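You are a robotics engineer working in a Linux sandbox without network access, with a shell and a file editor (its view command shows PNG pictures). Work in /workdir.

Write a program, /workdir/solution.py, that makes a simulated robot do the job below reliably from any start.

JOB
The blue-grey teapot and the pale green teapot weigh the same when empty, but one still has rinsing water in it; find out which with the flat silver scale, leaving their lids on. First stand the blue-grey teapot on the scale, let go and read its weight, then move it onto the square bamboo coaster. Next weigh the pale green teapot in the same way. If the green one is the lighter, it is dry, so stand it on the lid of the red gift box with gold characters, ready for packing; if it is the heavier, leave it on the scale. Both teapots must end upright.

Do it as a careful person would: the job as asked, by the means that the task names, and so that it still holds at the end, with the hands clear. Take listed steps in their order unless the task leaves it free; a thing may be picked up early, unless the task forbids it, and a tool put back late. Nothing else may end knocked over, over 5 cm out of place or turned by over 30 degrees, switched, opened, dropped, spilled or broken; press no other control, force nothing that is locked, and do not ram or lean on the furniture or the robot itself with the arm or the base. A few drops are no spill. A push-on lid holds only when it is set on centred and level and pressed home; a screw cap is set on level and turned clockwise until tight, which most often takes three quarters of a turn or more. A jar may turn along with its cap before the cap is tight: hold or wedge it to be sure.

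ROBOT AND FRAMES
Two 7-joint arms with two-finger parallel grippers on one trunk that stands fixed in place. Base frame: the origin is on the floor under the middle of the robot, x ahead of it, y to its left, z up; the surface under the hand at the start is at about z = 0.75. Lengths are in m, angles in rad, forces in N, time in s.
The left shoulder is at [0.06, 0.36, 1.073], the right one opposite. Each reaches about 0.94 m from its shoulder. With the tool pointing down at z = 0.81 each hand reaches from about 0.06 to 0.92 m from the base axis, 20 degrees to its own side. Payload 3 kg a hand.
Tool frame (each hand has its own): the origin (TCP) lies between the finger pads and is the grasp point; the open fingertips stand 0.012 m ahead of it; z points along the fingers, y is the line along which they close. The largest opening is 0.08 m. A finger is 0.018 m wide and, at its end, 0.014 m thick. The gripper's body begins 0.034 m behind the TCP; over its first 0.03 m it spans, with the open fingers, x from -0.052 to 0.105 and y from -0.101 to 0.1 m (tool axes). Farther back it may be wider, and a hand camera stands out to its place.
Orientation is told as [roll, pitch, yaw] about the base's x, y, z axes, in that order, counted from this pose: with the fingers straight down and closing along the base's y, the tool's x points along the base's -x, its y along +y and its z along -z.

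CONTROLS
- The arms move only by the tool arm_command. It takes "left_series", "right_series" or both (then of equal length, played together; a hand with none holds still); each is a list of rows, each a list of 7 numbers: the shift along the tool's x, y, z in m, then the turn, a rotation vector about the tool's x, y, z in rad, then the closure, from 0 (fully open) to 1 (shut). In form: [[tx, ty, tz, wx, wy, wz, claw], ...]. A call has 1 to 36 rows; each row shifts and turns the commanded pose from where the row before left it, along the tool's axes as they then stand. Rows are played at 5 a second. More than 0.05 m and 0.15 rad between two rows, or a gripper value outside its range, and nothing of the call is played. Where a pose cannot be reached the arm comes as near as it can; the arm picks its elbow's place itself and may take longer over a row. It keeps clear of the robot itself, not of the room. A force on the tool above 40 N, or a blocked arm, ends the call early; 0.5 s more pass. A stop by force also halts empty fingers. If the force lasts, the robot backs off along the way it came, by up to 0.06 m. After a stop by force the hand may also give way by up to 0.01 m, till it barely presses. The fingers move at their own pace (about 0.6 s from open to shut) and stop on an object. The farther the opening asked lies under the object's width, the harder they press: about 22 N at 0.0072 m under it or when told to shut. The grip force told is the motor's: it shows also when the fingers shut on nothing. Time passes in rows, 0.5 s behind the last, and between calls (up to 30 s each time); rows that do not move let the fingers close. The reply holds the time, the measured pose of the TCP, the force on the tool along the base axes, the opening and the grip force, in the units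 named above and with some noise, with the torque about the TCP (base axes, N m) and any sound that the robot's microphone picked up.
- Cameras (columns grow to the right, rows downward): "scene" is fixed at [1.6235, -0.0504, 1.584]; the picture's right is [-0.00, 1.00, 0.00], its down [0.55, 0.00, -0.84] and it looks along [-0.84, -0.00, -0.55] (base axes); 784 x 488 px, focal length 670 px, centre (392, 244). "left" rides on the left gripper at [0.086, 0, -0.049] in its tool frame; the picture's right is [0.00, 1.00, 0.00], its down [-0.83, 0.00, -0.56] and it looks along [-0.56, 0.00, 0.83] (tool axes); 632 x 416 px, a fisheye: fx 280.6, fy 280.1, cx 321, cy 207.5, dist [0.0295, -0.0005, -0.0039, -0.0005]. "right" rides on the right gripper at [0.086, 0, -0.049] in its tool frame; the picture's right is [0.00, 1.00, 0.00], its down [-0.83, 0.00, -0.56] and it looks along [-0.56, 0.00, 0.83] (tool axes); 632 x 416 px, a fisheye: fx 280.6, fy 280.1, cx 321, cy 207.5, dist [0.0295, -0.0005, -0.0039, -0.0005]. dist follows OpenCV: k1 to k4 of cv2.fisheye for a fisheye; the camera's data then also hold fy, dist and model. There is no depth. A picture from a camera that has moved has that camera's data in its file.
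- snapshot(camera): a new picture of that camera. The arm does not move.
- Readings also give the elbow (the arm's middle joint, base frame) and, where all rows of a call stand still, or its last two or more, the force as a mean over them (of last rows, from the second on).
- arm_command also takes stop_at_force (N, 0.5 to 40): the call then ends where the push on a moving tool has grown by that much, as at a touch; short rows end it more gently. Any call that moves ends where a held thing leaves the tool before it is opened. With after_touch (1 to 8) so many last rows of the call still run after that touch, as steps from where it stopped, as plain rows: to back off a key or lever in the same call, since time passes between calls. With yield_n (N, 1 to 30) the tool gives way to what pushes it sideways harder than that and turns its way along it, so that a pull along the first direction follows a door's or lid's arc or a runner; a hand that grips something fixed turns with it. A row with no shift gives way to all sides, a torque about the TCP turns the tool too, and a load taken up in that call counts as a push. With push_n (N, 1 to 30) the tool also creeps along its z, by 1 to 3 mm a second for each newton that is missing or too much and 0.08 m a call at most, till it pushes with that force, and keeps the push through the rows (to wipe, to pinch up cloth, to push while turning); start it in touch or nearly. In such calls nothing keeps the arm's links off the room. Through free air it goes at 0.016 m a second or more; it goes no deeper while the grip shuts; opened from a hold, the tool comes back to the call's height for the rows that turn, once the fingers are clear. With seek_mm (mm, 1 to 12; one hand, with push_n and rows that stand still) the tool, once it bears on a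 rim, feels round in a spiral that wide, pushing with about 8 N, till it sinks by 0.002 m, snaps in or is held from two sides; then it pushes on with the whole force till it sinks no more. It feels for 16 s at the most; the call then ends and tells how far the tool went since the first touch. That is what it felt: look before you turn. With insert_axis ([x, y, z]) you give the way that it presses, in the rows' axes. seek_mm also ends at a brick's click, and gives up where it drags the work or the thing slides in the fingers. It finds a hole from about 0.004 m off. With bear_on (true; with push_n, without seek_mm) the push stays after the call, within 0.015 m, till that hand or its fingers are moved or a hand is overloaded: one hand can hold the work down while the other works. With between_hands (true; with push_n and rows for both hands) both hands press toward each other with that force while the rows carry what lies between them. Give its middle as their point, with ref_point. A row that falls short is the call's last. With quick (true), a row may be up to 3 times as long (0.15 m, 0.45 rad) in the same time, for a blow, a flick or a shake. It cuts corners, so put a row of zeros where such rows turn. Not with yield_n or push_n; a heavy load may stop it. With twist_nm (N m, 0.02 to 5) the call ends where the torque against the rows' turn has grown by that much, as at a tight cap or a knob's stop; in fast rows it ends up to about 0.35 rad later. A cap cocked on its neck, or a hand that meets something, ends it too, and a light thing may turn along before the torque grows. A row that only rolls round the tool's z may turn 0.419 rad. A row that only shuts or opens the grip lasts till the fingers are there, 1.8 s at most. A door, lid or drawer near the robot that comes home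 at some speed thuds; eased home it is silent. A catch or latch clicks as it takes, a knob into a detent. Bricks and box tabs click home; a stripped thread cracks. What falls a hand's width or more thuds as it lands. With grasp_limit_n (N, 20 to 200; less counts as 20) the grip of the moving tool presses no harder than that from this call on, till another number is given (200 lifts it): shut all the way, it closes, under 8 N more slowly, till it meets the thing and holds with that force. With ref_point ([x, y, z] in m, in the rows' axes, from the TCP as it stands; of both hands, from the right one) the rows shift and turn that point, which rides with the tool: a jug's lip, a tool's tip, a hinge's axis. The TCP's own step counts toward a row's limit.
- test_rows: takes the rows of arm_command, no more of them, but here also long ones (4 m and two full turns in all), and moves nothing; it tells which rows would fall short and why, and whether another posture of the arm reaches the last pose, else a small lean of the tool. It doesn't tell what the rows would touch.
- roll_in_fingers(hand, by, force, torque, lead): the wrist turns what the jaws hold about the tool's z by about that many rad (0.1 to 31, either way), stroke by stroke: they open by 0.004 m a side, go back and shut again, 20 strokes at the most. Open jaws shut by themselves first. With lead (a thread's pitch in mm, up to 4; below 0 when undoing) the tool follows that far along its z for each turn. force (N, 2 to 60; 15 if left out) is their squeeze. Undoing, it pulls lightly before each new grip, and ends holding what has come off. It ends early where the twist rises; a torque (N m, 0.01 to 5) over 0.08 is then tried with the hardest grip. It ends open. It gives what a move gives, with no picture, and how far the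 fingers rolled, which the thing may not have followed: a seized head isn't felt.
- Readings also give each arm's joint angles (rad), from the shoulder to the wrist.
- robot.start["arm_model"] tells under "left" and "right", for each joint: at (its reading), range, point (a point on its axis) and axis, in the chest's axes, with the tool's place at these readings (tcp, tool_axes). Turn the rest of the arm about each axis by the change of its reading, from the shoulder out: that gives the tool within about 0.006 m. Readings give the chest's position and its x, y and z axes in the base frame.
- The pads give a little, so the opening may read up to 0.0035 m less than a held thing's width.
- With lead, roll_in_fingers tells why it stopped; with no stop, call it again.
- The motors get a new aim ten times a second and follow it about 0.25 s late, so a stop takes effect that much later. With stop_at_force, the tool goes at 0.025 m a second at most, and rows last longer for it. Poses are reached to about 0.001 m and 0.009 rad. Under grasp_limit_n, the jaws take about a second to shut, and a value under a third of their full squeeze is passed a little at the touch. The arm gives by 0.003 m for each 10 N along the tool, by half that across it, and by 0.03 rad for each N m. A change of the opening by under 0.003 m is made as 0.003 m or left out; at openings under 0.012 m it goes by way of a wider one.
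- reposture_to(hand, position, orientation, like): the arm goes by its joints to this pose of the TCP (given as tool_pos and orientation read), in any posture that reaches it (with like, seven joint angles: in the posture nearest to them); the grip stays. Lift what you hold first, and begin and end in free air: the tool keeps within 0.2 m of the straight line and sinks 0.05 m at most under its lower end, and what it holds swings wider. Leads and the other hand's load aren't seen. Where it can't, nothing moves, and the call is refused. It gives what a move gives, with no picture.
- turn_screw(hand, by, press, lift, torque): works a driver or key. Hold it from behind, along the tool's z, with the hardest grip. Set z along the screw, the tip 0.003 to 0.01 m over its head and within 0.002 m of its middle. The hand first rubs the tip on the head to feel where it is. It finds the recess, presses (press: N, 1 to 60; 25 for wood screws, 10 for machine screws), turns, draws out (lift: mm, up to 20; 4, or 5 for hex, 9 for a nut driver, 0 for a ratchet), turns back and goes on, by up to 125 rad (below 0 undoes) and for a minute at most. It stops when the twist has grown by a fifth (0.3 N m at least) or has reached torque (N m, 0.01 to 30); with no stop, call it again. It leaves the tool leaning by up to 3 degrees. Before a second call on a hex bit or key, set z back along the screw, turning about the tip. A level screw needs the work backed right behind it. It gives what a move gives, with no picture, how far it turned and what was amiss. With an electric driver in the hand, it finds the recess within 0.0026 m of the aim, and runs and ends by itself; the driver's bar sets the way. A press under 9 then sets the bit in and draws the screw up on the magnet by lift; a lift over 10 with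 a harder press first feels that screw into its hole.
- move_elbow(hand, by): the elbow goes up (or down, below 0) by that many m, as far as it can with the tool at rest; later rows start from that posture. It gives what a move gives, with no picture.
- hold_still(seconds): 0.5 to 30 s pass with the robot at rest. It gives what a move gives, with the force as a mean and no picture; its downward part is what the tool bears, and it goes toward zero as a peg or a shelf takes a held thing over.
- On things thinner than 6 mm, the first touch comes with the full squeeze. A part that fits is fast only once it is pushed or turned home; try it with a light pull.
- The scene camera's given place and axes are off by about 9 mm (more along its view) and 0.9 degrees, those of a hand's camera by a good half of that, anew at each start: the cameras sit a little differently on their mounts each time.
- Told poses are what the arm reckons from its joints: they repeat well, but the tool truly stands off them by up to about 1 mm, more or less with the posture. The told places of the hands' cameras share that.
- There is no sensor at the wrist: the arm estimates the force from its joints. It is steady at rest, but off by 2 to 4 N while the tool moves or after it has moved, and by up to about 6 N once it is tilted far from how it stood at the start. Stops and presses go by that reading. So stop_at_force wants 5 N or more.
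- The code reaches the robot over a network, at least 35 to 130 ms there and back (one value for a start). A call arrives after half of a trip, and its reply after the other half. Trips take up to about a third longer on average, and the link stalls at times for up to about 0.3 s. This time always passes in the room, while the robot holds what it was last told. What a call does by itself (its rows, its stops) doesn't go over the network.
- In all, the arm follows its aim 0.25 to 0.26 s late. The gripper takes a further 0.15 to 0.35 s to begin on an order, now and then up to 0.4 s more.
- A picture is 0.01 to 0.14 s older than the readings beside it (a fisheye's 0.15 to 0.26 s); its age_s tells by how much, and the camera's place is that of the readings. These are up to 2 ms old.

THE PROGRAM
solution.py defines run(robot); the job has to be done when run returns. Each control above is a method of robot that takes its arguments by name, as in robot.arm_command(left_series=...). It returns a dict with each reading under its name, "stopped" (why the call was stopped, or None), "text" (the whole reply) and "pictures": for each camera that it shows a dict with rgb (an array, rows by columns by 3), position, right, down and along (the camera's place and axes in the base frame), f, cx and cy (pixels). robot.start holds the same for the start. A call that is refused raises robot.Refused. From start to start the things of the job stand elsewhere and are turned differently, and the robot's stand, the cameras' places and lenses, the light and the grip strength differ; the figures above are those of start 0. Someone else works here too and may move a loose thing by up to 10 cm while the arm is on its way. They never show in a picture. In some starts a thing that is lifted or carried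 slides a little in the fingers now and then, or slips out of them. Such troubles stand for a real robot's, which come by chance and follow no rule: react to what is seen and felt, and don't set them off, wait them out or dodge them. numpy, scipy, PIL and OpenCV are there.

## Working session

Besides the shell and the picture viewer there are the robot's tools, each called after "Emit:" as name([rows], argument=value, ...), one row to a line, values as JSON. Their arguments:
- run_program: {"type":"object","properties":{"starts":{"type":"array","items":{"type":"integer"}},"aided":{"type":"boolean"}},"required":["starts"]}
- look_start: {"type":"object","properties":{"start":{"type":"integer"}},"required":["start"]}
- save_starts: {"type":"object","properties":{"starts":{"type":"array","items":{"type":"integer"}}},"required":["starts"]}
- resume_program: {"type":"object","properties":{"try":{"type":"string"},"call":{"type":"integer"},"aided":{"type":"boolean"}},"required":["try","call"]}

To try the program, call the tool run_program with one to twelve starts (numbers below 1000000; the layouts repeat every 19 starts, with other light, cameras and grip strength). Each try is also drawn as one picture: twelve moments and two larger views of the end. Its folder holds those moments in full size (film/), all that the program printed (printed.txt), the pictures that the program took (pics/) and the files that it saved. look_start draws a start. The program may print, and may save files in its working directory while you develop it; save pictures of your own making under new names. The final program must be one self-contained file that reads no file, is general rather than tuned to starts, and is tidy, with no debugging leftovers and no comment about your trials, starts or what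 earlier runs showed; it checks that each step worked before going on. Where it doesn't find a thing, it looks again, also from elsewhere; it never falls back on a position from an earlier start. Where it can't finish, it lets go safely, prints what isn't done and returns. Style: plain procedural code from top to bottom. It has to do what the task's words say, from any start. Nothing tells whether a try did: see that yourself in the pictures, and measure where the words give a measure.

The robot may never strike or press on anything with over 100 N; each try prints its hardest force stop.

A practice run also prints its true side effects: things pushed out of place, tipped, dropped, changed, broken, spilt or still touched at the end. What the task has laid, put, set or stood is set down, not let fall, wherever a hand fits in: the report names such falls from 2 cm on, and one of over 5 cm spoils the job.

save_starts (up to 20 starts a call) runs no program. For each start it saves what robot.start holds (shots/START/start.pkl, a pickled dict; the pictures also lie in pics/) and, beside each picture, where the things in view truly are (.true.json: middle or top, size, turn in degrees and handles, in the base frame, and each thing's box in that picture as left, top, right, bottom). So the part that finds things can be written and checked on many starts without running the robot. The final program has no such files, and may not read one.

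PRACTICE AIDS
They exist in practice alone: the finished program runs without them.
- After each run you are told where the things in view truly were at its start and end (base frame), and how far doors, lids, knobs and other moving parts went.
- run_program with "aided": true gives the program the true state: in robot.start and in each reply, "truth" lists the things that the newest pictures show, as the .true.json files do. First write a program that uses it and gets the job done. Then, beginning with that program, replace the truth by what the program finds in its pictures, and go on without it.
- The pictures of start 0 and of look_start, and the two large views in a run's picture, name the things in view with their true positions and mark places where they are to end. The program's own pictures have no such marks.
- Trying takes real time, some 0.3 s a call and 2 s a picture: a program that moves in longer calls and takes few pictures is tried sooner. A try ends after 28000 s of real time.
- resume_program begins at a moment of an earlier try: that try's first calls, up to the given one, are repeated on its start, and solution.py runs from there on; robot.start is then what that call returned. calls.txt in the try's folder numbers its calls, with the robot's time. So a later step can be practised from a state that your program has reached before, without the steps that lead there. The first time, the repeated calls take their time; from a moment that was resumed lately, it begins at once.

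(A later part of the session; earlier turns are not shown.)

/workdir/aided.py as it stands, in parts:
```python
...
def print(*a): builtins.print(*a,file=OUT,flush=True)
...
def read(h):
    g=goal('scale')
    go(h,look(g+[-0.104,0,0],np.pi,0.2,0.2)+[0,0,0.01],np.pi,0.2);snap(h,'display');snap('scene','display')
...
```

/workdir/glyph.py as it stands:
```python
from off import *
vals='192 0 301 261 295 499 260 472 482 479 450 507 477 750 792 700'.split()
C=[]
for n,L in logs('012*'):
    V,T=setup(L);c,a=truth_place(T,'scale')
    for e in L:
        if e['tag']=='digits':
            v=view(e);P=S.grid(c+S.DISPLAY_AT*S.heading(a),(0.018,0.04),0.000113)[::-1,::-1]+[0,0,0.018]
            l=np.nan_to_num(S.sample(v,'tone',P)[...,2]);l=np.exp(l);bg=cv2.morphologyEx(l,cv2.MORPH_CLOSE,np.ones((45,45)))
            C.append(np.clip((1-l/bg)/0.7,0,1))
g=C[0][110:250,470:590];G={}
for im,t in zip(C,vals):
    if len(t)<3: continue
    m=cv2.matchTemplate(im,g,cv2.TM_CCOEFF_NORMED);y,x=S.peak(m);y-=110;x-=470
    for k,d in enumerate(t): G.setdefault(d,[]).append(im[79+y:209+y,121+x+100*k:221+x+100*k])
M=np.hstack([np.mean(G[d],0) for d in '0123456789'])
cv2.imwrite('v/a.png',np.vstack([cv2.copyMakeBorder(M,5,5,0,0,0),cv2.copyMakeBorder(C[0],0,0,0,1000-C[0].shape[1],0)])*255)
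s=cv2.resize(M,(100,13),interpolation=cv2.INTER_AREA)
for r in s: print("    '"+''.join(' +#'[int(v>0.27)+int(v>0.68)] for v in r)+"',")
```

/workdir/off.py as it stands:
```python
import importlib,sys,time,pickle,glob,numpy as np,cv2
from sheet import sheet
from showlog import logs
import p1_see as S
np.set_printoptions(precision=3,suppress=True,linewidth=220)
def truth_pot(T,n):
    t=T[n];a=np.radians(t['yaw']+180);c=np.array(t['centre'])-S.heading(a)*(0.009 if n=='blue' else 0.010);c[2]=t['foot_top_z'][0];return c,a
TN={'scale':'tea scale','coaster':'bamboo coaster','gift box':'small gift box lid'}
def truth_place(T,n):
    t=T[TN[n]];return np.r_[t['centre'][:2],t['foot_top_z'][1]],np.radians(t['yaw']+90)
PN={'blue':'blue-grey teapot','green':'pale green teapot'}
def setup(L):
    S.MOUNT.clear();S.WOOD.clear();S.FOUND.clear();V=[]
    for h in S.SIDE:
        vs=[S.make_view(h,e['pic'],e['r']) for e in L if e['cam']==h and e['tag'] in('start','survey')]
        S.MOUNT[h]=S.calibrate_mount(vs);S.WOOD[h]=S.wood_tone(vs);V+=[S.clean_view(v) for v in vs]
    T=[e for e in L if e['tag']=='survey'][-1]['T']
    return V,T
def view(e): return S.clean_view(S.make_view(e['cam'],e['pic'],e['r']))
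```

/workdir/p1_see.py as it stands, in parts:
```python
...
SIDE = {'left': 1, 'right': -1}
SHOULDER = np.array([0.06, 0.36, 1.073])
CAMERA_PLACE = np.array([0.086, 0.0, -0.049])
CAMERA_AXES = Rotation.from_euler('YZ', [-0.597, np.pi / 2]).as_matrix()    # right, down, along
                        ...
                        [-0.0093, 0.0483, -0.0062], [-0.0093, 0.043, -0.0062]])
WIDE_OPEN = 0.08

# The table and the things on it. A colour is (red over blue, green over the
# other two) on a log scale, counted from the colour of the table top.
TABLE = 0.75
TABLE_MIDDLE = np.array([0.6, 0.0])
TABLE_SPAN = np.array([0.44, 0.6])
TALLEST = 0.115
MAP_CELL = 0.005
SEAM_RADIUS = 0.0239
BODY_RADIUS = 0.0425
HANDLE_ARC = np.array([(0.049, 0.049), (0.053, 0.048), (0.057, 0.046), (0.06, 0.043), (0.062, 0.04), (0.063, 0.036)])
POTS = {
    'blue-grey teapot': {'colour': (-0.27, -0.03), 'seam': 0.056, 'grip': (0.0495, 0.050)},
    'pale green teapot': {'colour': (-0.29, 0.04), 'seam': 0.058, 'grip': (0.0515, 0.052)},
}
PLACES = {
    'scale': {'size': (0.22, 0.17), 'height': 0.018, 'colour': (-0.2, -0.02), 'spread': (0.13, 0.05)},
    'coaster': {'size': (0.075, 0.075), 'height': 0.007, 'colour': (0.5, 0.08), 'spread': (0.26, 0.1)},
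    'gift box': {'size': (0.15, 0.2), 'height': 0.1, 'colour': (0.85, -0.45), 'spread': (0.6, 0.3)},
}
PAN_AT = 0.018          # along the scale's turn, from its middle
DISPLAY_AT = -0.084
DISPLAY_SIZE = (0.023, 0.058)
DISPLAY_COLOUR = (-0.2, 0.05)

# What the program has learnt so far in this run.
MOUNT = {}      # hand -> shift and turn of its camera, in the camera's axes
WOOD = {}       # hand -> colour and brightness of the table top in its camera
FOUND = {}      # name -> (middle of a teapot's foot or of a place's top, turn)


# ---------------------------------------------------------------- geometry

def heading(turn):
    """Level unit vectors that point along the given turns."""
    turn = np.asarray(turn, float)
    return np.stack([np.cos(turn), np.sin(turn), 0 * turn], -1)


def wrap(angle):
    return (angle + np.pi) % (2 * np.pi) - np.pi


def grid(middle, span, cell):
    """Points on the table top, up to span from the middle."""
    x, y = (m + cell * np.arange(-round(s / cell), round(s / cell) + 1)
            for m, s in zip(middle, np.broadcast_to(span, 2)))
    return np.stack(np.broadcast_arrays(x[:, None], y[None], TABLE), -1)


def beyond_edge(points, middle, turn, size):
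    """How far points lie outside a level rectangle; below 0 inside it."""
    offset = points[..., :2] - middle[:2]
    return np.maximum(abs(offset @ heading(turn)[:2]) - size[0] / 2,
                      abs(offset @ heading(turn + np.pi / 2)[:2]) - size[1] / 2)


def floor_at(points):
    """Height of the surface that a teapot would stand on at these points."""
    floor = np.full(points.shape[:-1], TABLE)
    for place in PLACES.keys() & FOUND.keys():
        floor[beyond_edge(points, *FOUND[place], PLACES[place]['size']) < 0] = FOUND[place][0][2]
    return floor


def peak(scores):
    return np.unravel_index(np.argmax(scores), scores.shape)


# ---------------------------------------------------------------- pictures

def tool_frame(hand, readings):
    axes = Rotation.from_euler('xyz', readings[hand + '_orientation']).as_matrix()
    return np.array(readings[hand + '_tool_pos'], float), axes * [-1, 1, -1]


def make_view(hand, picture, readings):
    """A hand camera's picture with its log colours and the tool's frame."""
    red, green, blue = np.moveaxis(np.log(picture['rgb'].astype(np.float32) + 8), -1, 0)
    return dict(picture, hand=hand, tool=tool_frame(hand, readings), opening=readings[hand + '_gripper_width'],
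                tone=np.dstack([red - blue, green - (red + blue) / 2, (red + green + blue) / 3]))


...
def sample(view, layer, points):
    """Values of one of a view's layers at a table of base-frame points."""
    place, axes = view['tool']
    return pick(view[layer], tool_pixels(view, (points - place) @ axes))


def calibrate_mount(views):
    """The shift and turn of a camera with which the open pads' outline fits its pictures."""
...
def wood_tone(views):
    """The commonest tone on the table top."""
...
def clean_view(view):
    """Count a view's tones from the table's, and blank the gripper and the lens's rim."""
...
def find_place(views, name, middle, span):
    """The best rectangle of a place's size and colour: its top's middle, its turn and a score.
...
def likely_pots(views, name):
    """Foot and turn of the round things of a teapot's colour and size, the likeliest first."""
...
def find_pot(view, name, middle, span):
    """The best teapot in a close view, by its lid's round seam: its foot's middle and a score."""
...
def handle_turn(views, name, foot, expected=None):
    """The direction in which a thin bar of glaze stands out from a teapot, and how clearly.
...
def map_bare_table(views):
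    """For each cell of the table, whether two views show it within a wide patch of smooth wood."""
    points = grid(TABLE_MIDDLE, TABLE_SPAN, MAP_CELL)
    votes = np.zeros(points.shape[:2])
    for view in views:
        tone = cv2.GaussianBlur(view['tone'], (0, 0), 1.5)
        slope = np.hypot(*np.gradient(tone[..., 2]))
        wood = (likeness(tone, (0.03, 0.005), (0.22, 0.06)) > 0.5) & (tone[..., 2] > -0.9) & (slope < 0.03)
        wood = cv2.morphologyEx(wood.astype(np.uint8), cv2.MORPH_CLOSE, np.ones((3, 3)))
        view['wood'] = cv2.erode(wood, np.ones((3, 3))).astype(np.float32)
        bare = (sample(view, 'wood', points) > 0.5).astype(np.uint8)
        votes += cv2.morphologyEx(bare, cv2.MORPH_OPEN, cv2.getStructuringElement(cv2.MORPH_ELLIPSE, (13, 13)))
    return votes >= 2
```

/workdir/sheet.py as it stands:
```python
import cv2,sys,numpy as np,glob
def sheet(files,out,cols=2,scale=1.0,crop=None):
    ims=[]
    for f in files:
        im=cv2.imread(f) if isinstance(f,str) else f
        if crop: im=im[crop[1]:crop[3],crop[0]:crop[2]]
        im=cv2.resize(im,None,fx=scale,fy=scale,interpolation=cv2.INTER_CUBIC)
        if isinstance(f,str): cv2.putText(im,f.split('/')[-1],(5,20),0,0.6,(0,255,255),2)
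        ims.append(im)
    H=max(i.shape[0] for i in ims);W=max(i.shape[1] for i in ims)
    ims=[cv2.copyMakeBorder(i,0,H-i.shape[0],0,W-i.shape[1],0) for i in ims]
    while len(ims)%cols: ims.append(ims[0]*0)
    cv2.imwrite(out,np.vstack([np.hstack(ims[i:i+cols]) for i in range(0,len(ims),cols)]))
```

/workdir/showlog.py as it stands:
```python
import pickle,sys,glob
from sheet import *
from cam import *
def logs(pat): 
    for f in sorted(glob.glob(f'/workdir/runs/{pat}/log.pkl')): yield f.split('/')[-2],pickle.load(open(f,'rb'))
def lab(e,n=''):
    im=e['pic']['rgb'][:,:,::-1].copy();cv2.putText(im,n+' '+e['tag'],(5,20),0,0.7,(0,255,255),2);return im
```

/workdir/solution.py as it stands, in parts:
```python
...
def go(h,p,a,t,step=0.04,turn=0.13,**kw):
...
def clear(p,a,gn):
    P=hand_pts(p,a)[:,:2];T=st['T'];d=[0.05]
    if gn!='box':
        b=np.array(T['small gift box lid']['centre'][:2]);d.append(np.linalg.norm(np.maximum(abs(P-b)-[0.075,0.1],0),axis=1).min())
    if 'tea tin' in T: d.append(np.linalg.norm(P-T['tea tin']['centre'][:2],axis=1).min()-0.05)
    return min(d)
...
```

View /workdir/v/a.png

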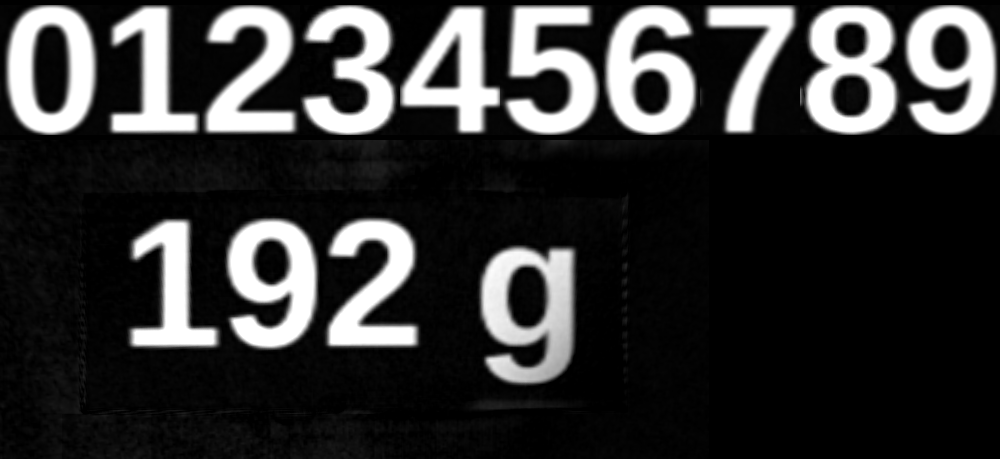

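```bash
cd /workdir && python glyph.py 2>/dev/null > glyphs.txt && python - <<'E'
s=open('p1_see.py').read()
s=s.replace('''DISPLAY_COLOUR = (-0.2, 0.05)
''','''DISPLAY_COLOUR = (-0.2, 0.05)
DIGIT_PITCH = 0.0113
DIGITS = [
'''+open('glyphs.txt').read()+''']
''')
s+='''

def read_display(view):
    """The three-digit weight on the scale's display, or None if it is not clearly legible."""
    middle, turn = FOUND['scale']
    page = grid((0, 0), (0.02, 0.045), DIGIT_PITCH / 20)[..., :2]
    light = sample(view, 'tone', middle + DISPLAY_AT * heading(turn) - page @ heading([turn, turn + np.pi / 2]))[..., 2]
    light = cv2.GaussianBlur(np.exp(np.nan_to_num(light)), (0, 0), 0.7)
    ink = 1 - light / cv2.morphologyEx(light, cv2.MORPH_CLOSE, np.ones((13, 13)))
    font = np.array([[' +#'.index(mark) for mark in row] for row in DIGITS], np.float32)
    font = cv2.GaussianBlur(cv2.resize(font, None, fx=2, fy=2), (0, 0), 0.7)
    fits = np.array([cv2.dilate(cv2.matchTemplate(ink, glyph, cv2.TM_CCOEFF_NORMED), np.ones((3, 3)))
                     for glyph in np.hsplit(font, 10)])
    slots = np.array([fits[..., :-40], fits[..., 20:-20], fits[..., 40:]])
    row, column = peak(slots.max(1).sum(0))
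    fits = slots[..., row, column]
    second, best = np.sort(fits)[:, -2:].T
    return int(fits.argmax(1) @ [100, 10, 1]), best.min(), ((1-second)/(1-best)).min()
'''
open('p1_see.py','w').write(s)
E
cat > t.py <<'E'
from off import *
import collections
R=collections.defaultdict(list)
for n,L in list(logs('00[67]*'))+list(logs('012*')):
    V,T=setup(L);S.FOUND['scale']=S.find_place(V,'scale',S.TABLE_MIDDLE,S.TABLE_SPAN)[:2]
    for e in L:
        if e['cam']!='scene' and e['tag'].split()[0] in('digits','display','after','over','survey'):
            w,b,m=S.read_display(view(e))
            R[e['tag'].split()[0]].append(f'{w}:{b:.2f}/{m:.1f}')
for k,v in R.items(): print(k,*(v if k in('digits','display') else sorted(v,key=lambda s:s.split(':')[1])[::-1][:24 if k=='after' else 6]))
E
python t.py
```

```text
survey 71:0.61/1.3 110:0.61/1.2 111:0.55/1.3 110:0.54/1.4 71:0.54/1.3 110:0.49/1.2
over 121:0.52/1.3 977:0.48/1.1 110:0.43/1.4 31:0.43/1.1 31:0.41/1.0 31:0.40/1.0
after 159:0.93/3.4 199:0.93/3.3 159:0.93/3.3 199:0.92/3.3 199:0.92/3.3 199:0.92/3.2 159:0.92/3.1 159:0.92/3.0 199:0.91/3.0 199:0.91/3.0 159:0.91/2.9 199:0.91/2.8 199:0.90/2.4 159:0.90/2.4 159:0.90/2.2 199:0.88/2.5 199:0.86/2.2 159:0.83/1.7 199:0.82/1.9 120:0.47/1.5 431:0.45/1.2 122:0.42/1.0 31:0.41/1.0 31:0.40/1.1
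display 199:0.92/3.1 159:0.90/2.5 199:0.94/4.1 199:0.93/3.5 159:0.94/3.8 199:0.92/3.1 159:0.92/2.8 199:0.93/3.5 199:0.91/2.9 159:0.90/2.0 199:0.91/2.9 159:0.89/2.3 199:0.91/3.0 159:0.93/3.2 199:0.92/3.1 199:0.91/3.0 159:0.90/2.2 199:0.93/3.5 159:0.92/3.0
digits 192:0.92/3.5 31:0.39/1.0 301:0.94/4.7 261:0.93/3.3 295:0.91/2.8 499:0.94/4.0 260:0.94/3.8 472:0.93/5.5 482:0.92/3.4 479:0.95/5.1 450:0.92/2.8 507:0.92/3.0 477:0.95/11.1 750:0.93/3.6 792:0.94/4.3 700:0.95/5.5/workdir/p1_see.py:336: RuntimeWarning: divide by zero encountered in divide
  return int(fits.argmax(1) @ [100, 10, 1]), best.min(), ((1-second)/(1-best)).min()
```

```bash
cd /workdir && python - <<'E'
s=open('p1_see.py').read()
s=s.replace('''    return int(fits.argmax(1) @ [100, 10, 1]), best.min(), ((1-second)/(1-best)).min()
''','''    if best.min() > 0.78 and ((1 - second) / (1 - best)).min() > 1.4:
        return int(fits.argmax(1) @ [100, 10, 1])
    return None
''')
s=s.replace("light / cv2.morphologyEx(light, cv2.MORPH_CLOSE, np.ones((13, 13)))","light / (cv2.morphologyEx(light, cv2.MORPH_CLOSE, np.ones((13, 13))) + 1e-6)")
s=s.replace('''WIDE_OPEN = 0.08
''','''WIDE_OPEN, AJAR, SHUT = 0.08, 0.028, 0.0
REACH_MARGIN = 0.008
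''')
s=s.replace("'spread': (0.13, 0.05)}","'spread': (0.13, 0.05),\n              'least_score': 0.6, 'leeway': 0.028}").replace("'spread': (0.26, 0.1)}","'spread': (0.26, 0.1),\n                'least_score': 0.35, 'leeway': 0.004}").replace("'spread': (0.6, 0.3)}","'spread': (0.6, 0.3),\n                 'least_score': 0.35, 'leeway': 0.02}")
s=s.replace('''FOUND = {}      # name -> (middle of a teapot's foot or of a place's top, turn)
''','''FOUND = {}      # name -> (middle of a teapot's foot or of a place's top, turn)
ORDERED = {}    # hand -> the tool's frame that was last asked for
OPENING = {}    # hand -> the opening that was last asked for
NOW = {}        # the robot, its newest readings and the map of bare table
''')
s=s.replace("    return votes >= 2\n","    return cv2.morphologyEx((votes >= 2).astype(np.uint8), cv2.MORPH_CLOSE, np.ones((3, 3)))\n")
open('p1_see.py','w').write(s)
E
cat > p2_move.py <<'E'


# ---------------------------------------------------------------- moving a hand
# A pose is (x, y, z, turn, tilt). The turn is the side on which the camera
# stands; a tilt above 0 makes the fingers point towards that side.

def other(hand):
    return 'left' if hand == 'right' else 'right'


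def present_frame(hand):
    """The frame from which the next rows count: the measured one, unless the arm fell short."""
    place, axes = tool_frame(hand, NOW['readings'])
    if hand in ORDERED and np.linalg.norm(ORDERED[hand][0] - place) > 0.008:
        return ORDERED[hand]
    return place, axes


def present_pose(hand):
    place, axes = present_frame(hand)
    return np.r_[place, np.arctan2(axes[1, 0], axes[0, 0]), np.arcsin(axes[2, 0])]


def tool_axes(pose):
    return Rotation.from_euler('ZY', [pose[3], -pose[4]]).as_matrix() * [1, -1, -1]


def raised(pose, height):
    return pose + [0, 0, height, 0, 0]


def wrist_turn(hand, poses):
    """How far the arm's last joint stands from the middle of its range."""
    out = poses[..., :3] - SHOULDER * [1, SIDE[hand], 1]
    return wrap(poses[..., 3] - np.arctan2(out[..., 1], out[..., 0]) - np.pi + SIDE[hand] * np.pi / 4)


def reachable(hand, poses):
    """Whether the arm reaches all of these poses without being fully stretched, folded or twisted."""
    poses = np.atleast_2d(poses)
    out = poses[:, :3] - SHOULDER * [1, SIDE[hand], 1]
    fingers = heading(poses[:, 3]) * np.sin(poses[:, 4:]) - np.cos(poses[:, 4:]) * [0, 0, 1]
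    along = (out * fingers).sum(1)
    across = np.sqrt((out ** 2).sum(1) - along ** 2)
    return bool(np.all((np.hypot(along - 0.207, across - 0.088) < 0.7194 - REACH_MARGIN)
                       & (np.hypot(out[:, 0], out[:, 1]) > 0.28) & (abs(wrist_turn(hand, poses)) < 2.75)))


def route(hand, start, end, shares, pivot=0.0):
    """Poses on a way that is straight for the point lying pivot from the tool, opposite the camera."""
    ends = np.array([start, end], float)
    out = ends[:, :3] - SHOULDER * [1, SIDE[hand], 1]
    ends[1, 3] = ends[0, 3] + np.diff(wrist_turn(hand, ends) + np.arctan2(out[:, 1], out[:, 0]))[0]
    ends[:, :3] -= pivot * heading(ends[:, 3])
    poses = ends[0] + np.outer(shares, ends[1] - ends[0])
    poses[:, :3] += pivot * heading(poses[:, 3])
    return poses


def move(hand, end, speed=0.2, pivot=0.0, **guard):
    """Ease the tool to a pose; False if the move was stopped or fell short."""
    start = present_pose(hand)
    steps = np.diff(route(hand, start, end, np.linspace(0, 1, 21), pivot), axis=0)
    seconds = max(np.linalg.norm(steps[:, :3], axis=1).max() / speed, np.linalg.norm(steps[0, 3:]) / 0.65) * 20
    calls = int(seconds * 5 // 31) + 1
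    pace = np.convolve(np.ones(int(seconds * 5 / calls) + 1), np.ones(2 if guard else 4))
    place, axes = present_frame(hand)
    for call in range(calls):
        rows = []
        for pose in route(hand, start, end, (call + np.cumsum(pace) / pace.sum()) / calls, pivot):
            turn = Rotation.from_matrix(axes.T @ tool_axes(pose)).as_rotvec()
            rows.append([*((pose[:3] - place) @ axes).tolist(), *turn.tolist(), 1 - OPENING[hand] / WIDE_OPEN])
            place, axes = pose[:3], tool_axes(pose)
        NOW['readings'] = NOW['robot'].arm_command(**{hand + '_series': rows}, **guard)
        ORDERED[hand] = place, axes
        if NOW['readings']['stopped']:
            del ORDERED[hand]
            return False
    return np.linalg.norm(tool_frame(hand, NOW['readings'])[0] - place) < 0.008


def set_opening(hand, opening):
    if OPENING[hand] != opening:
        OPENING[hand] = opening
        NOW['readings'] = NOW['robot'].arm_command(**{hand + '_series': [[0] * 6 + [1 - opening / WIDE_OPEN]] * 4})


def holding(hand):
    return OPENING[hand] == SHUT and NOW['readings'][hand + '_gripper_width'] > 0.004


def travel(hand, pose):
    """Take an empty hand to a pose, rising over everything on the table first."""
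    start = present_pose(hand)
    safe = max([TABLE + TALLEST] + [FOUND[name][0][2] + POT_HEIGHT for name in POTS if name in FOUND]) + 0.025
    if start[2] < safe - 0.003:
        move(hand, raised(start, safe - start[2]), 0.08)
    set_opening(hand, WIDE_OPEN)
    if not move(hand, raised(pose, max(safe - pose[2], 0))):
        raise RuntimeError(f'the {hand} arm was held up on its way')


def park(hand):
    pose = np.array([0.38, 0.48 * SIDE[hand], 1.05, np.pi, 0])
    if np.linalg.norm(present_pose(hand)[:3] - pose[:3]) > 0.02:
        travel(hand, pose)


# ---------------------------------------------------------------- looking

def snapshot(hand):
    NOW['readings'] = NOW['robot'].hold_still(seconds=0.5)
    return make_view(hand, NOW['robot'].snapshot(camera=hand)['pictures'][hand], NOW['readings'])


def survey(ahead, aside):
    """Views of the whole table from both hands; the first ones also calibrate the cameras."""
    views = []
    for hand in SIDE:
        park(other(hand))
        own = []
        for x in ahead:
            travel(hand, np.array([x, aside * SIDE[hand], 1.08, np.pi, 0.3]))
            own.append(snapshot(hand))
        if hand not in MOUNT:
            MOUNT[hand] = calibrate_mount(own)
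            WOOD[hand] = wood_tone(own)
        views += [clean_view(view) for view in own]
    NOW['bare'] = map_bare_table(views)
    return views


def spot_place(views, place, middle, span):
    """Note where a place is, if these views show it."""
    top, turn, score = find_place(views, place, middle, span)
    if score > PLACES[place]['least_score']:
        FOUND[place] = top, turn
    return score > PLACES[place]['least_score']


def search_table(names):
    """Survey the table, from other viewpoints too if need be, until all these things are found."""
    missing = list(names)
    for ahead, aside in SURVEYS:
        views = survey(ahead, aside)
        for name in list(missing):
            if name in PLACES:
                found = spot_place(views, name, TABLE_MIDDLE, TABLE_SPAN)
            else:
                NOW[name] = found = likely_pots(views, name)
                FOUND.update({name: pot for pot in found[:1]})
            if found:
                missing.remove(name)
        if not missing:
            return
    raise RuntimeError('I cannot find the ' + ' or the '.join(missing))


def look_at(hand, target, turn, distance=0.18, tilt=0.3):
    """A close view of a point, as nearly from the given side and with the given hand as can be."""
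    options = []
    for arm in SIDE:
        for swing in np.arange(-6, 7) * np.pi / 6:
            for lean in np.arange(-0.3, 0.5, 0.15):
                pose = np.r_[target, turn + swing, lean]
                pose[:3] -= tool_axes(pose) @ (CAMERA_PLACE + distance * CAMERA_AXES[:, 2])
                if reachable(arm, pose):
                    options.append((abs(swing) + 0.8 * abs(lean - tilt) + 1.5 * (arm != hand), arm, pose))
    if not options:
        raise RuntimeError('something that I need is out of reach')
    _, hand, pose = min(options, key=lambda option: option[0])
    park(other(hand))
    travel(hand, pose)
    return clean_view(snapshot(hand))


def spot_pot(hand, name, guess, swing=0.0, distance=0.18):
    """Look for an upright, lidded teapot near a guess; note it and return the view, or None."""
    foot, turn = guess
    view = look_at(hand, foot + [0, 0, POTS[name]['seam']], turn + swing, distance)
    seen, score = find_pot(view, name, foot, 0.13)
    if score < 0.24:
        return None
    expected = turn if np.linalg.norm(seen - foot) < 0.008 else None
    FOUND[name] = seen, handle_turn([view], name, seen, expected)[0]
    return view


def locate_pot(hand, name):
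    """A close view of a teapot: where it should be, or else wherever a survey suggests."""
    view = spot_pot(hand, name, FOUND[name]) or spot_pot(hand, name, FOUND[name], 0.8, 0.24)
    if not view:
        search_table([name])
        for guess in NOW[name]:
            view = view or spot_pot(hand, name, guess)
    if not view:
        raise RuntimeError(f'I cannot find the {name} upright and with its lid on')
    return view


# ---------------------------------------------------------------- planning a carry

def tops_at(points, name):
    """How high things other than the named teapot may stand at these points."""
    cells = np.round((points[..., :2] - TABLE_MIDDLE + TABLE_SPAN) / MAP_CELL).astype(int)
    cells = np.clip(cells, 0, np.array(NOW['bare'].shape) - 1)
    known = NOW['bare'][cells[..., 0], cells[..., 1]] > 0
    tops = np.full(known.shape, TABLE)
    for thing, (middle, turn) in FOUND.items():
        if thing in PLACES:
            near, top = beyond_edge(points, middle, turn, PLACES[thing]['size']) < 0.022, middle[2]
        else:
            near = np.linalg.norm((points - middle)[..., :2], axis=-1) < 0.075
            top = TABLE if thing == name else middle[2] + POT_HEIGHT
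        known |= near
        tops[near] = np.maximum(tops[near], top)
    return np.where(known, tops, TABLE + TALLEST)


def grip_pose(name, foot, turn, tilt):
    """The pose in which the pads hold the top of a teapot's handle."""
    out, up = POTS[name]['grip']
    return np.r_[foot + out * heading(turn) + [0, 0, up], turn, tilt]


def overlap(name, poses):
    """How far the underside of the hand and its teapot dips below the tops of other things."""
    turns = poses[:, None, 3]
    points = (poses[:, None, :3] + UNDERSIDE[:, :1] * heading(turns)
              + UNDERSIDE[:, 1:2] * heading(turns + np.pi / 2) + UNDERSIDE[:, 2:] * [0, 0, 1])
    return tops_at(points, name) - points[..., 2]


def ways_to(hand, name, start, goal):
    """(cost, hand, start, height of the carry, end) for each handle direction at the goal."""
    for turn in np.arange(24) * np.pi / 12:
        end = grip_pose(name, goal, turn, start[4])
        way = route(hand, start, end, np.linspace(0, 1, 30), POTS[name]['grip'][0])
        way[:, 2] = max(start[2], end[2] + 0.02)
        way[:, 2] += max(overlap(name, way).max(), 0) + 0.022
        if reachable(hand, np.vstack([way, end])):
            crowding = np.maximum(overlap(name, end[None]) + 0.008, 0).sum()
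            strain = abs(way[-1, 3] - way[0, 3]) + 2 * max(abs(wrist_turn(hand, end)) - 2, 0)
            yield 10 * crowding + 5 * way[0, 2] + 3 * start[4] + 0.05 * strain, hand, start, way[0, 2], end


def goal_on(place):
    top, turn = FOUND[place]
    return top + PAN_AT * heading(turn) * (place == 'scale')


def ways_onto(hand, name, start, place):
    """Ways to the middle of a place or, at a cost, to a spot on it that is nearer to the arm."""
    goal = goal_on(place)
    nearer = (SHOULDER * [1, SIDE[hand], 1] - goal) * [1, 1, 0]
    for shift in np.linspace(0, PLACES[place]['leeway'], 3):
        for cost, *way in ways_to(hand, name, start, goal + shift * nearer / np.linalg.norm(nearer)):
            yield cost + 30 * shift, *way


def ways_to_relay(hand, name, start):
    """Ways to roomy spots of bare table at which the other hand can take a teapot over."""
    points = grid(TABLE_MIDDLE, TABLE_SPAN, MAP_CELL)
    room = cv2.distanceTransform((tops_at(points, name) == TABLE).astype(np.uint8), cv2.DIST_L2, 5) * MAP_CELL
    reach = np.array([np.linalg.norm((points - SHOULDER * [1, side, 1])[..., :2], axis=-1) for side in (1, -1)])
    room[(reach.max(0) > 0.75) | (reach.min(0) < 0.35)] = 0
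    scores = np.minimum(room, 0.09) - 0.03 * np.linalg.norm(points - start[:3], axis=-1)
    if room[peak(scores)] > 0.06:
        for way in ways_to(hand, name, start, points[peak(scores)]):
            if reachable(other(hand), way[-1] * [1, 1, 1, 1, 0]):
                yield way


def plan_carry(name, place):
    """The best way to the place, or to a relay spot if no arm reaches both; None if there is none."""
    starts = {}
    for hand in SIDE:
        for tilt in np.linspace(0.45, 0, 19):
            start = grip_pose(name, *FOUND[name], tilt)
            if reachable(hand, [start, raised(start, 0.13)]):
                starts[hand] = start
    ways = [(*way, place) for hand in starts for way in ways_onto(hand, name, starts[hand], place)]
    ways = ways or [(*way, None) for hand in starts for way in ways_to_relay(hand, name, starts[hand])]
    return min(ways, key=lambda way: way[0])[1:] if ways else None


# ---------------------------------------------------------------- handling a teapot

def take_handle(hand, name, pose):
    """Check from just above that the teapot is still there, then close the pads on its handle."""
    travel(hand, raised(pose, 0.085))
    foot = FOUND[name][0]
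    seen, score = find_pot(clean_view(snapshot(hand)), name, foot, 0.005)
    if score < 0.1 or np.linalg.norm(seen - foot) > 0.005:
        return False
    pose = pose + np.r_[(seen - foot) / 2, 0, 0]
    set_opening(hand, AJAR)
    move(hand, raised(pose, 0.045), 0.06)
    if not (move(hand, raised(pose, 0.012), 0.02, stop_at_force=7) and move(hand, pose, 0.008, stop_at_force=6)):
        if present_pose(hand)[2] > pose[2] + 0.009:
            return False
        move(hand, raised(present_pose(hand), 0.001), 0.008)
    set_opening(hand, SHUT)
    if 0.0075 < NOW['readings'][hand + '_gripper_width'] < 0.0125:
        return True
    set_opening(hand, AJAR)
    return False


def set_down(hand, expected):
    """Lower the held teapot until it stands, which is expected at this height of the tool; let go."""
    pose = present_pose(hand)
    if pose[2] > expected + 0.02:
        move(hand, raised(pose, expected + 0.018 - pose[2]), 0.04)
    for _ in range(2):
        if holding(hand) and present_pose(hand)[2] > expected + 0.004:
            move(hand, raised(pose, TABLE + 0.035 - pose[2]), 0.01, stop_at_force=5)
    set_opening(hand, AJAR)


def carry(hand, name, level, end, place):
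    """Lift the gripped teapot, carry it over its goal, check that the place is there and set it down."""
    out, up = POTS[name]['grip']
    start = present_pose(hand)
    higher = start[2] - FOUND[name][0][2] - up

    def go_over(pose, height):
        here = present_pose(hand)
        return ((here[2] > height - 0.003 or move(hand, raised(here, height - here[2]), 0.025)) and holding(hand)
                and move(hand, raised(pose, height - pose[2]), 0.1, out) and holding(hand))

    arrived = go_over(end, level + higher)
    for _ in range(3):
        if not (arrived and place):
            break
        goal = goal_on(place)
        if not spot_place([clean_view(snapshot(hand))], place, goal, 0.1):
            level = TABLE + TALLEST + up + 0.04
            arrived = False
        elif np.linalg.norm(goal_on(place) - goal) < 0.008:
            end[:2] += (goal_on(place) - goal)[:2] * (place == 'coaster')
            break
        else:
            ways = list(ways_onto(hand, name, raised(present_pose(hand), -higher - 0.022), place))
            if ways:
                level, end = min(ways, key=lambda way: way[0])[-2:]
            arrived = bool(ways) and go_over(end, level + higher)
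    if arrived and holding(hand):
        move(hand, raised(end, present_pose(hand)[2] - end[2]), 0.05)
        set_down(hand, end[2] + higher)
    elif holding(hand):
        go_over(start, level + higher)
        set_down(hand, start[2])
        FOUND.pop(place, None)
    else:
        print(f'The {name} slipped out of the fingers.')
        NOW['readings'] = NOW['robot'].hold_still(seconds=2)
    pose = present_pose(hand)
    foot = pose[:3] - out * heading(pose[3])
    FOUND[name] = np.r_[foot[:2], floor_at(foot[None])], pose[3]


def put_pot(name, place):
    """Move a teapot until it is seen standing on the place; return the hand that is near it."""
    hand = 'left' if FOUND[name][0][1] > 0 else 'right'
    for _ in range(10):
        view = locate_pot(hand, name)
        if place not in FOUND:
            search_table([place])
            continue
        hand = view['hand']
        if np.linalg.norm((FOUND[name][0] - goal_on(place))[:2]) < 0.06:
            spot_place([view], place, goal_on(place), 0.1)
        if np.linalg.norm(FOUND[name][0] - goal_on(place)) < PLACES[place]['leeway'] + 0.009:
            return hand
        plan = plan_carry(name, place)
        if plan is None:
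            raise RuntimeError(f'no hand can take the {name} to the {place}')
        hand, start, level, end, target = plan
        if hand == view['hand'] and take_handle(hand, name, start):
            carry(hand, name, level, end, target)
    raise RuntimeError(f'I could not get the {name} onto the {place}')


def weigh(name):
    """Stand a teapot on the scale and read the display until two views agree."""
    hand = put_pot(name, 'scale')
    weights = []
    for swing, tilt in ((0, 0.3), (0.3, 0.15), (-0.4, 0.3), (0.8, 0), (-0.8, 0.45), (0, -0.15)):
        middle, turn = FOUND['scale']
        view = look_at(hand, middle + DISPLAY_AT * heading(turn) + [0, 0, 0.04], turn + np.pi + swing, 0.17, tilt)
        spot_place([view], 'scale', middle, 0.1)
        weight = read_display(view)
        if weight and any(abs(weight - earlier) <= 1 for earlier in weights):
            print(f'The {name} weighs {weight} g.')
            return weight
        weights += [weight] if weight else []
    raise RuntimeError(f'I cannot read the weight of the {name}')


def withdraw():
    """Set down whatever is held, and take both hands clear."""
    for hand in sorted(SIDE, key=lambda hand: present_pose(hand)[2]):
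        if holding(hand):
            set_down(hand, TABLE + TALLEST + 0.06)
        park(hand)


def run(robot):
    for memory in (MOUNT, WOOD, FOUND, ORDERED, NOW):
        memory.clear()
    NOW.update(robot=robot, readings=robot.start)
    OPENING.update(left=WIDE_OPEN, right=WIDE_OPEN)
    blue, green = POTS
    to_do = [f'weigh the {blue}', 'move it onto the coaster', f'weigh the {green}', 'pack it if it is dry']
    try:
        search_table([*PLACES, *POTS])
        blue_weight = weigh(blue)
        to_do.pop(0)
        put_pot(blue, 'coaster')
        to_do.pop(0)
        green_weight = weigh(green)
        to_do.pop(0)
        if abs(green_weight - blue_weight) < 3:
            raise RuntimeError('the teapots weigh the same')
        if green_weight < blue_weight:
            put_pot(green, 'gift box')
            print(f'The {green} is dry and stands on the gift box.')
        else:
            print(f'The {green} holds the water and stays on the scale.')
    except (RuntimeError, robot.Refused) as trouble:
        print(f'Stopped: {trouble}. Not done: {"; ".join(to_do)}.')
    try:
        withdraw()
    except (RuntimeError, robot.Refused) as trouble:
        print(f'The hands are not clear: {trouble}.')
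E
python - <<'E'
s=open('/workdir/p1_see.py').read()
s=s.replace('''BODY_RADIUS = 0.0425
''','''BODY_RADIUS = 0.0425
POT_HEIGHT = 0.076
''')
s=s.replace('''
# The table and the things on it.''','''SURVEYS = (((0.36, 0.53, 0.7), 0.2), ((0.3, 0.47, 0.64), 0.06), ((0.42, 0.58, 0.7), 0.36))

# Points on the underside of a hand and its teapot, from the tool: towards the camera, across and up.
UNDERSIDE = np.array([(-0.05 + 0.048 * np.cos(a), 0.048 * np.sin(a), -0.05) for a in np.arange(12) * np.pi / 6]
                     + [(0.02, y, -0.03) for y in (-0.02, 0, 0.02)]
                     + [(x, y, 0.026) for x in (-0.03, 0.03) for y in np.linspace(-0.105, 0.105, 7)]
                     + [(x, y, 0.04) for x in (0.07, 0.115) for y in (-0.025, 0.025)])

# The table and the things on it.''')
open('/workdir/p1_see.py','w').write(s)
E
cat > devtail.py <<'E'


# ================================================================ practice logging
import pickle, traceback, time as _time
_OUT = open('out.txt', 'w'); _LOG = []; _T = {}
np.set_printoptions(precision=4, suppress=True, linewidth=200)
def _p(*a): print(f"{NOW['readings']['clock']:6.1f}", *a, file=_OUT, flush=True)
def _short(x):
    if isinstance(x, dict): return 'view:' + x['hand'] if 'hand' in x else '{}'
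    if isinstance(x, (list, tuple)): return '(' + ' '.join(_short(y) for y in x) + ')'
    if isinstance(x, (float, np.floating)): return f'{x:.3f}'
    return str(x)
def _wrap(name, enter=False):
    f = globals()[name]
    def g(*a, **k):
        if enter: _p('>', name, _short(a))
        r = f(*a, **k)
        _p('  ', name, '' if enter else _short(a), '->', _short(r)); return r
    globals()[name] = g
for _n in ('calibrate_mount', 'find_place', 'likely_pots', 'find_pot', 'handle_turn', 'read_display', 'plan_carry'): _wrap(_n)
for _n in ('take_handle', 'carry', 'put_pot'): _wrap(_n, True)
_move, _open = move, set_opening
def move(hand, end, *a, **k):
    ok = _move(hand, end, *a, **k); r = NOW['readings']
    if not ok or OPENING[hand] == SHUT or k:
        _p('   move', hand, end[:3], 'at', r[hand + '_tool_pos'], 'w', r[hand + '_gripper_width'], 'F', r[hand + '_force'], str(r['stopped'])[:70] if not ok else '', r.get('sound', ''))
    if AIDED and OPENING[hand] == SHUT: snapshot(hand, 'held')
    return ok
def set_opening(hand, o):
    was = OPENING[hand]; _open(hand, o); r = NOW['readings']
    if was != o and SHUT in (o, was):
        _p('   opening', o, r[hand + '_gripper_width'], r[hand + '_grasp_force'], r[hand + '_tool_pos'])
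        if AIDED: snapshot(hand, 'held')
def snapshot(hand, tag=None):
    import sys
    if not tag: NOW['readings'] = NOW['robot'].hold_still(seconds=0.5)
    r = NOW['robot'].snapshot(camera=hand); tag = tag or sys._getframe(1).f_code.co_name
    for t in r.get('truth', []):
        n = t['name']
        if n == 'teapot':
            n = 'blue' if t['size'][0] < 0.124 else 'green'
            q, R = tool_frame(hand, NOW['readings']); a = np.radians(t['yaw'] + 180)
            if np.linalg.norm(q - t['centre']) < 0.2:
                _p('      true', n, (t['centre'] - heading(a) * (0.009 if n == 'blue' else 0.01))[:2], t['foot_top_z'][0], f'turn {wrap(a):.3f} tilt', t['tilt'], 'handle in tool', np.round((t['handles'][0] - q) @ R * 1000) if tag == 'held' else '')
        _T[n] = t
    _LOG.append(dict(cam=hand, tag=tag, pic=r['pictures'][hand], T=dict(_T), FOUND=dict(FOUND), r={k: v for k, v in NOW['readings'].items() if k not in ('pictures', 'truth', 'text')}))
    return make_view(hand, r['pictures'][hand], NOW['readings'])
_run = run
def run(robot):
    global AIDED
    AIDED = 'truth' in robot.start
    try: _run(robot)
    finally: pickle.dump(_LOG, open('log.pkl', 'wb')); _p('cpu', _time.process_time())
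E
cat > build.py <<'E'
import sys
s=open('p1_see.py').read()+open('p2_move.py').read()
open('full.py','w').write(s)
open('solution.py','w').write(s+(open('devtail.py').read() if 'dev' in sys.argv else ''))
E
python build.py dev && python -c "import full" && wc -l full.py
```

```text
789 full.py
```

Emit:
run_program(starts=[20], aided=true)

```text
start 20: the program ran to its end; ended at 316 s after 190 calls; force stops 0; side effects: none; picture: runs/013_start20/film.png
truly, at the start (base frame, m): teapot middle [0.73, 0.069, 0.778], turned -90.0 degrees; tea scale pan top [0.668, 0.22, 0.768], turned -90.0 degrees; bamboo coaster middle [0.442, 0.205, 0.753], turned 1.0 degrees; teapot middle [0.808, -0.29, 0.779], turned -178.0 degrees; small gift box lid middle [0.52, -0.17, 0.837], turned -90.0 degrees; small gift box middle [0.52, -0.17, 0.798], turned -90.0 degrees; clay teapot lid middle [0.731, -0.138, 0.807], turned -90.0 degrees; clay teapot middle [0.741, -0.14, 0.777], turned 164.0 degrees; cork stopper middle [0.759, -0.067, 0.816], turned -90.0 degrees; dial middle [0.58, 0.05, 0.798], turned to 0.0 degrees (shut 0.0, open 355.0); tea scale tare button middle [0.564, 0.165, 0.769], slid to -0.0 (shut 0.0, open 0.002); pressed tea button middle [0.58, -0.425, 0.761], turned -90.0 degrees; teapot lid middle [0.798, -0.29, 0.812], turned -18.0 degrees; tea scale middle [0.65, 0.22, 0.759], turned -90.0 degrees; tea caddy middle [0.759, -0.067, 0.782], turned -90.0 degrees; tea timer middle [0.58, 0.05, 0.767], turned -90.0 degrees
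truly, at the end (base frame, m): teapot middle [0.432, 0.207, 0.785], turned 0.0 degrees; tea scale pan top [0.668, 0.22, 0.768], turned -90.0 degrees; bamboo coaster middle [0.442, 0.205, 0.753], turned 1.0 degrees; teapot middle [0.491, -0.172, 0.879], turned 15.0 degrees; small gift box lid middle [0.52, -0.17, 0.837], turned -90.0 degrees; pressed tea button middle [0.58, -0.455, 0.761], turned -90.0 degrees; pressed tea button middle [0.58, -0.425, 0.761], turned -90.0 degrees; tea dish middle [0.58, -0.44, 0.759], turned -90.0 degrees; tasting bowl middle [0.59, -0.59, 0.773], turned -90.0 degrees; teapot lid middle [0.502, -0.169, 0.912], turned 174.0 degrees; teapot lid middle [0.44, 0.205, 0.817], turned 71.0 degrees; teaspoon middle [0.595, 0.34, 0.757], turned 0.0 degrees; tea tin middle [0.705, 0.4, 0.805], turned -90.0 degrees; small gift box middle [0.52, -0.17, 0.798], turned -90.0 degrees
truly, parts that move: dial turns from 0 (shut) to 355 (open) degrees: 0 at the start, 0 to 0 on the way, 0 at the end; tea scale tare button slides from 0 (shut) to 2 (open) mm: -0 at the start, -0 to -0 on the way, -0 at the end; travel case lid turns from 0 (shut) to 125 (open) degrees: 3.9 at the start, 3.9 to 3.9 on the way, 3.9 at the end
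The blue-grey teapot weighs 199 g.
The blue-grey teapot slipped out of the fingers.
The pale green teapot weighs 159 g.
The pale green teapot is dry and stands on the gift box.
```

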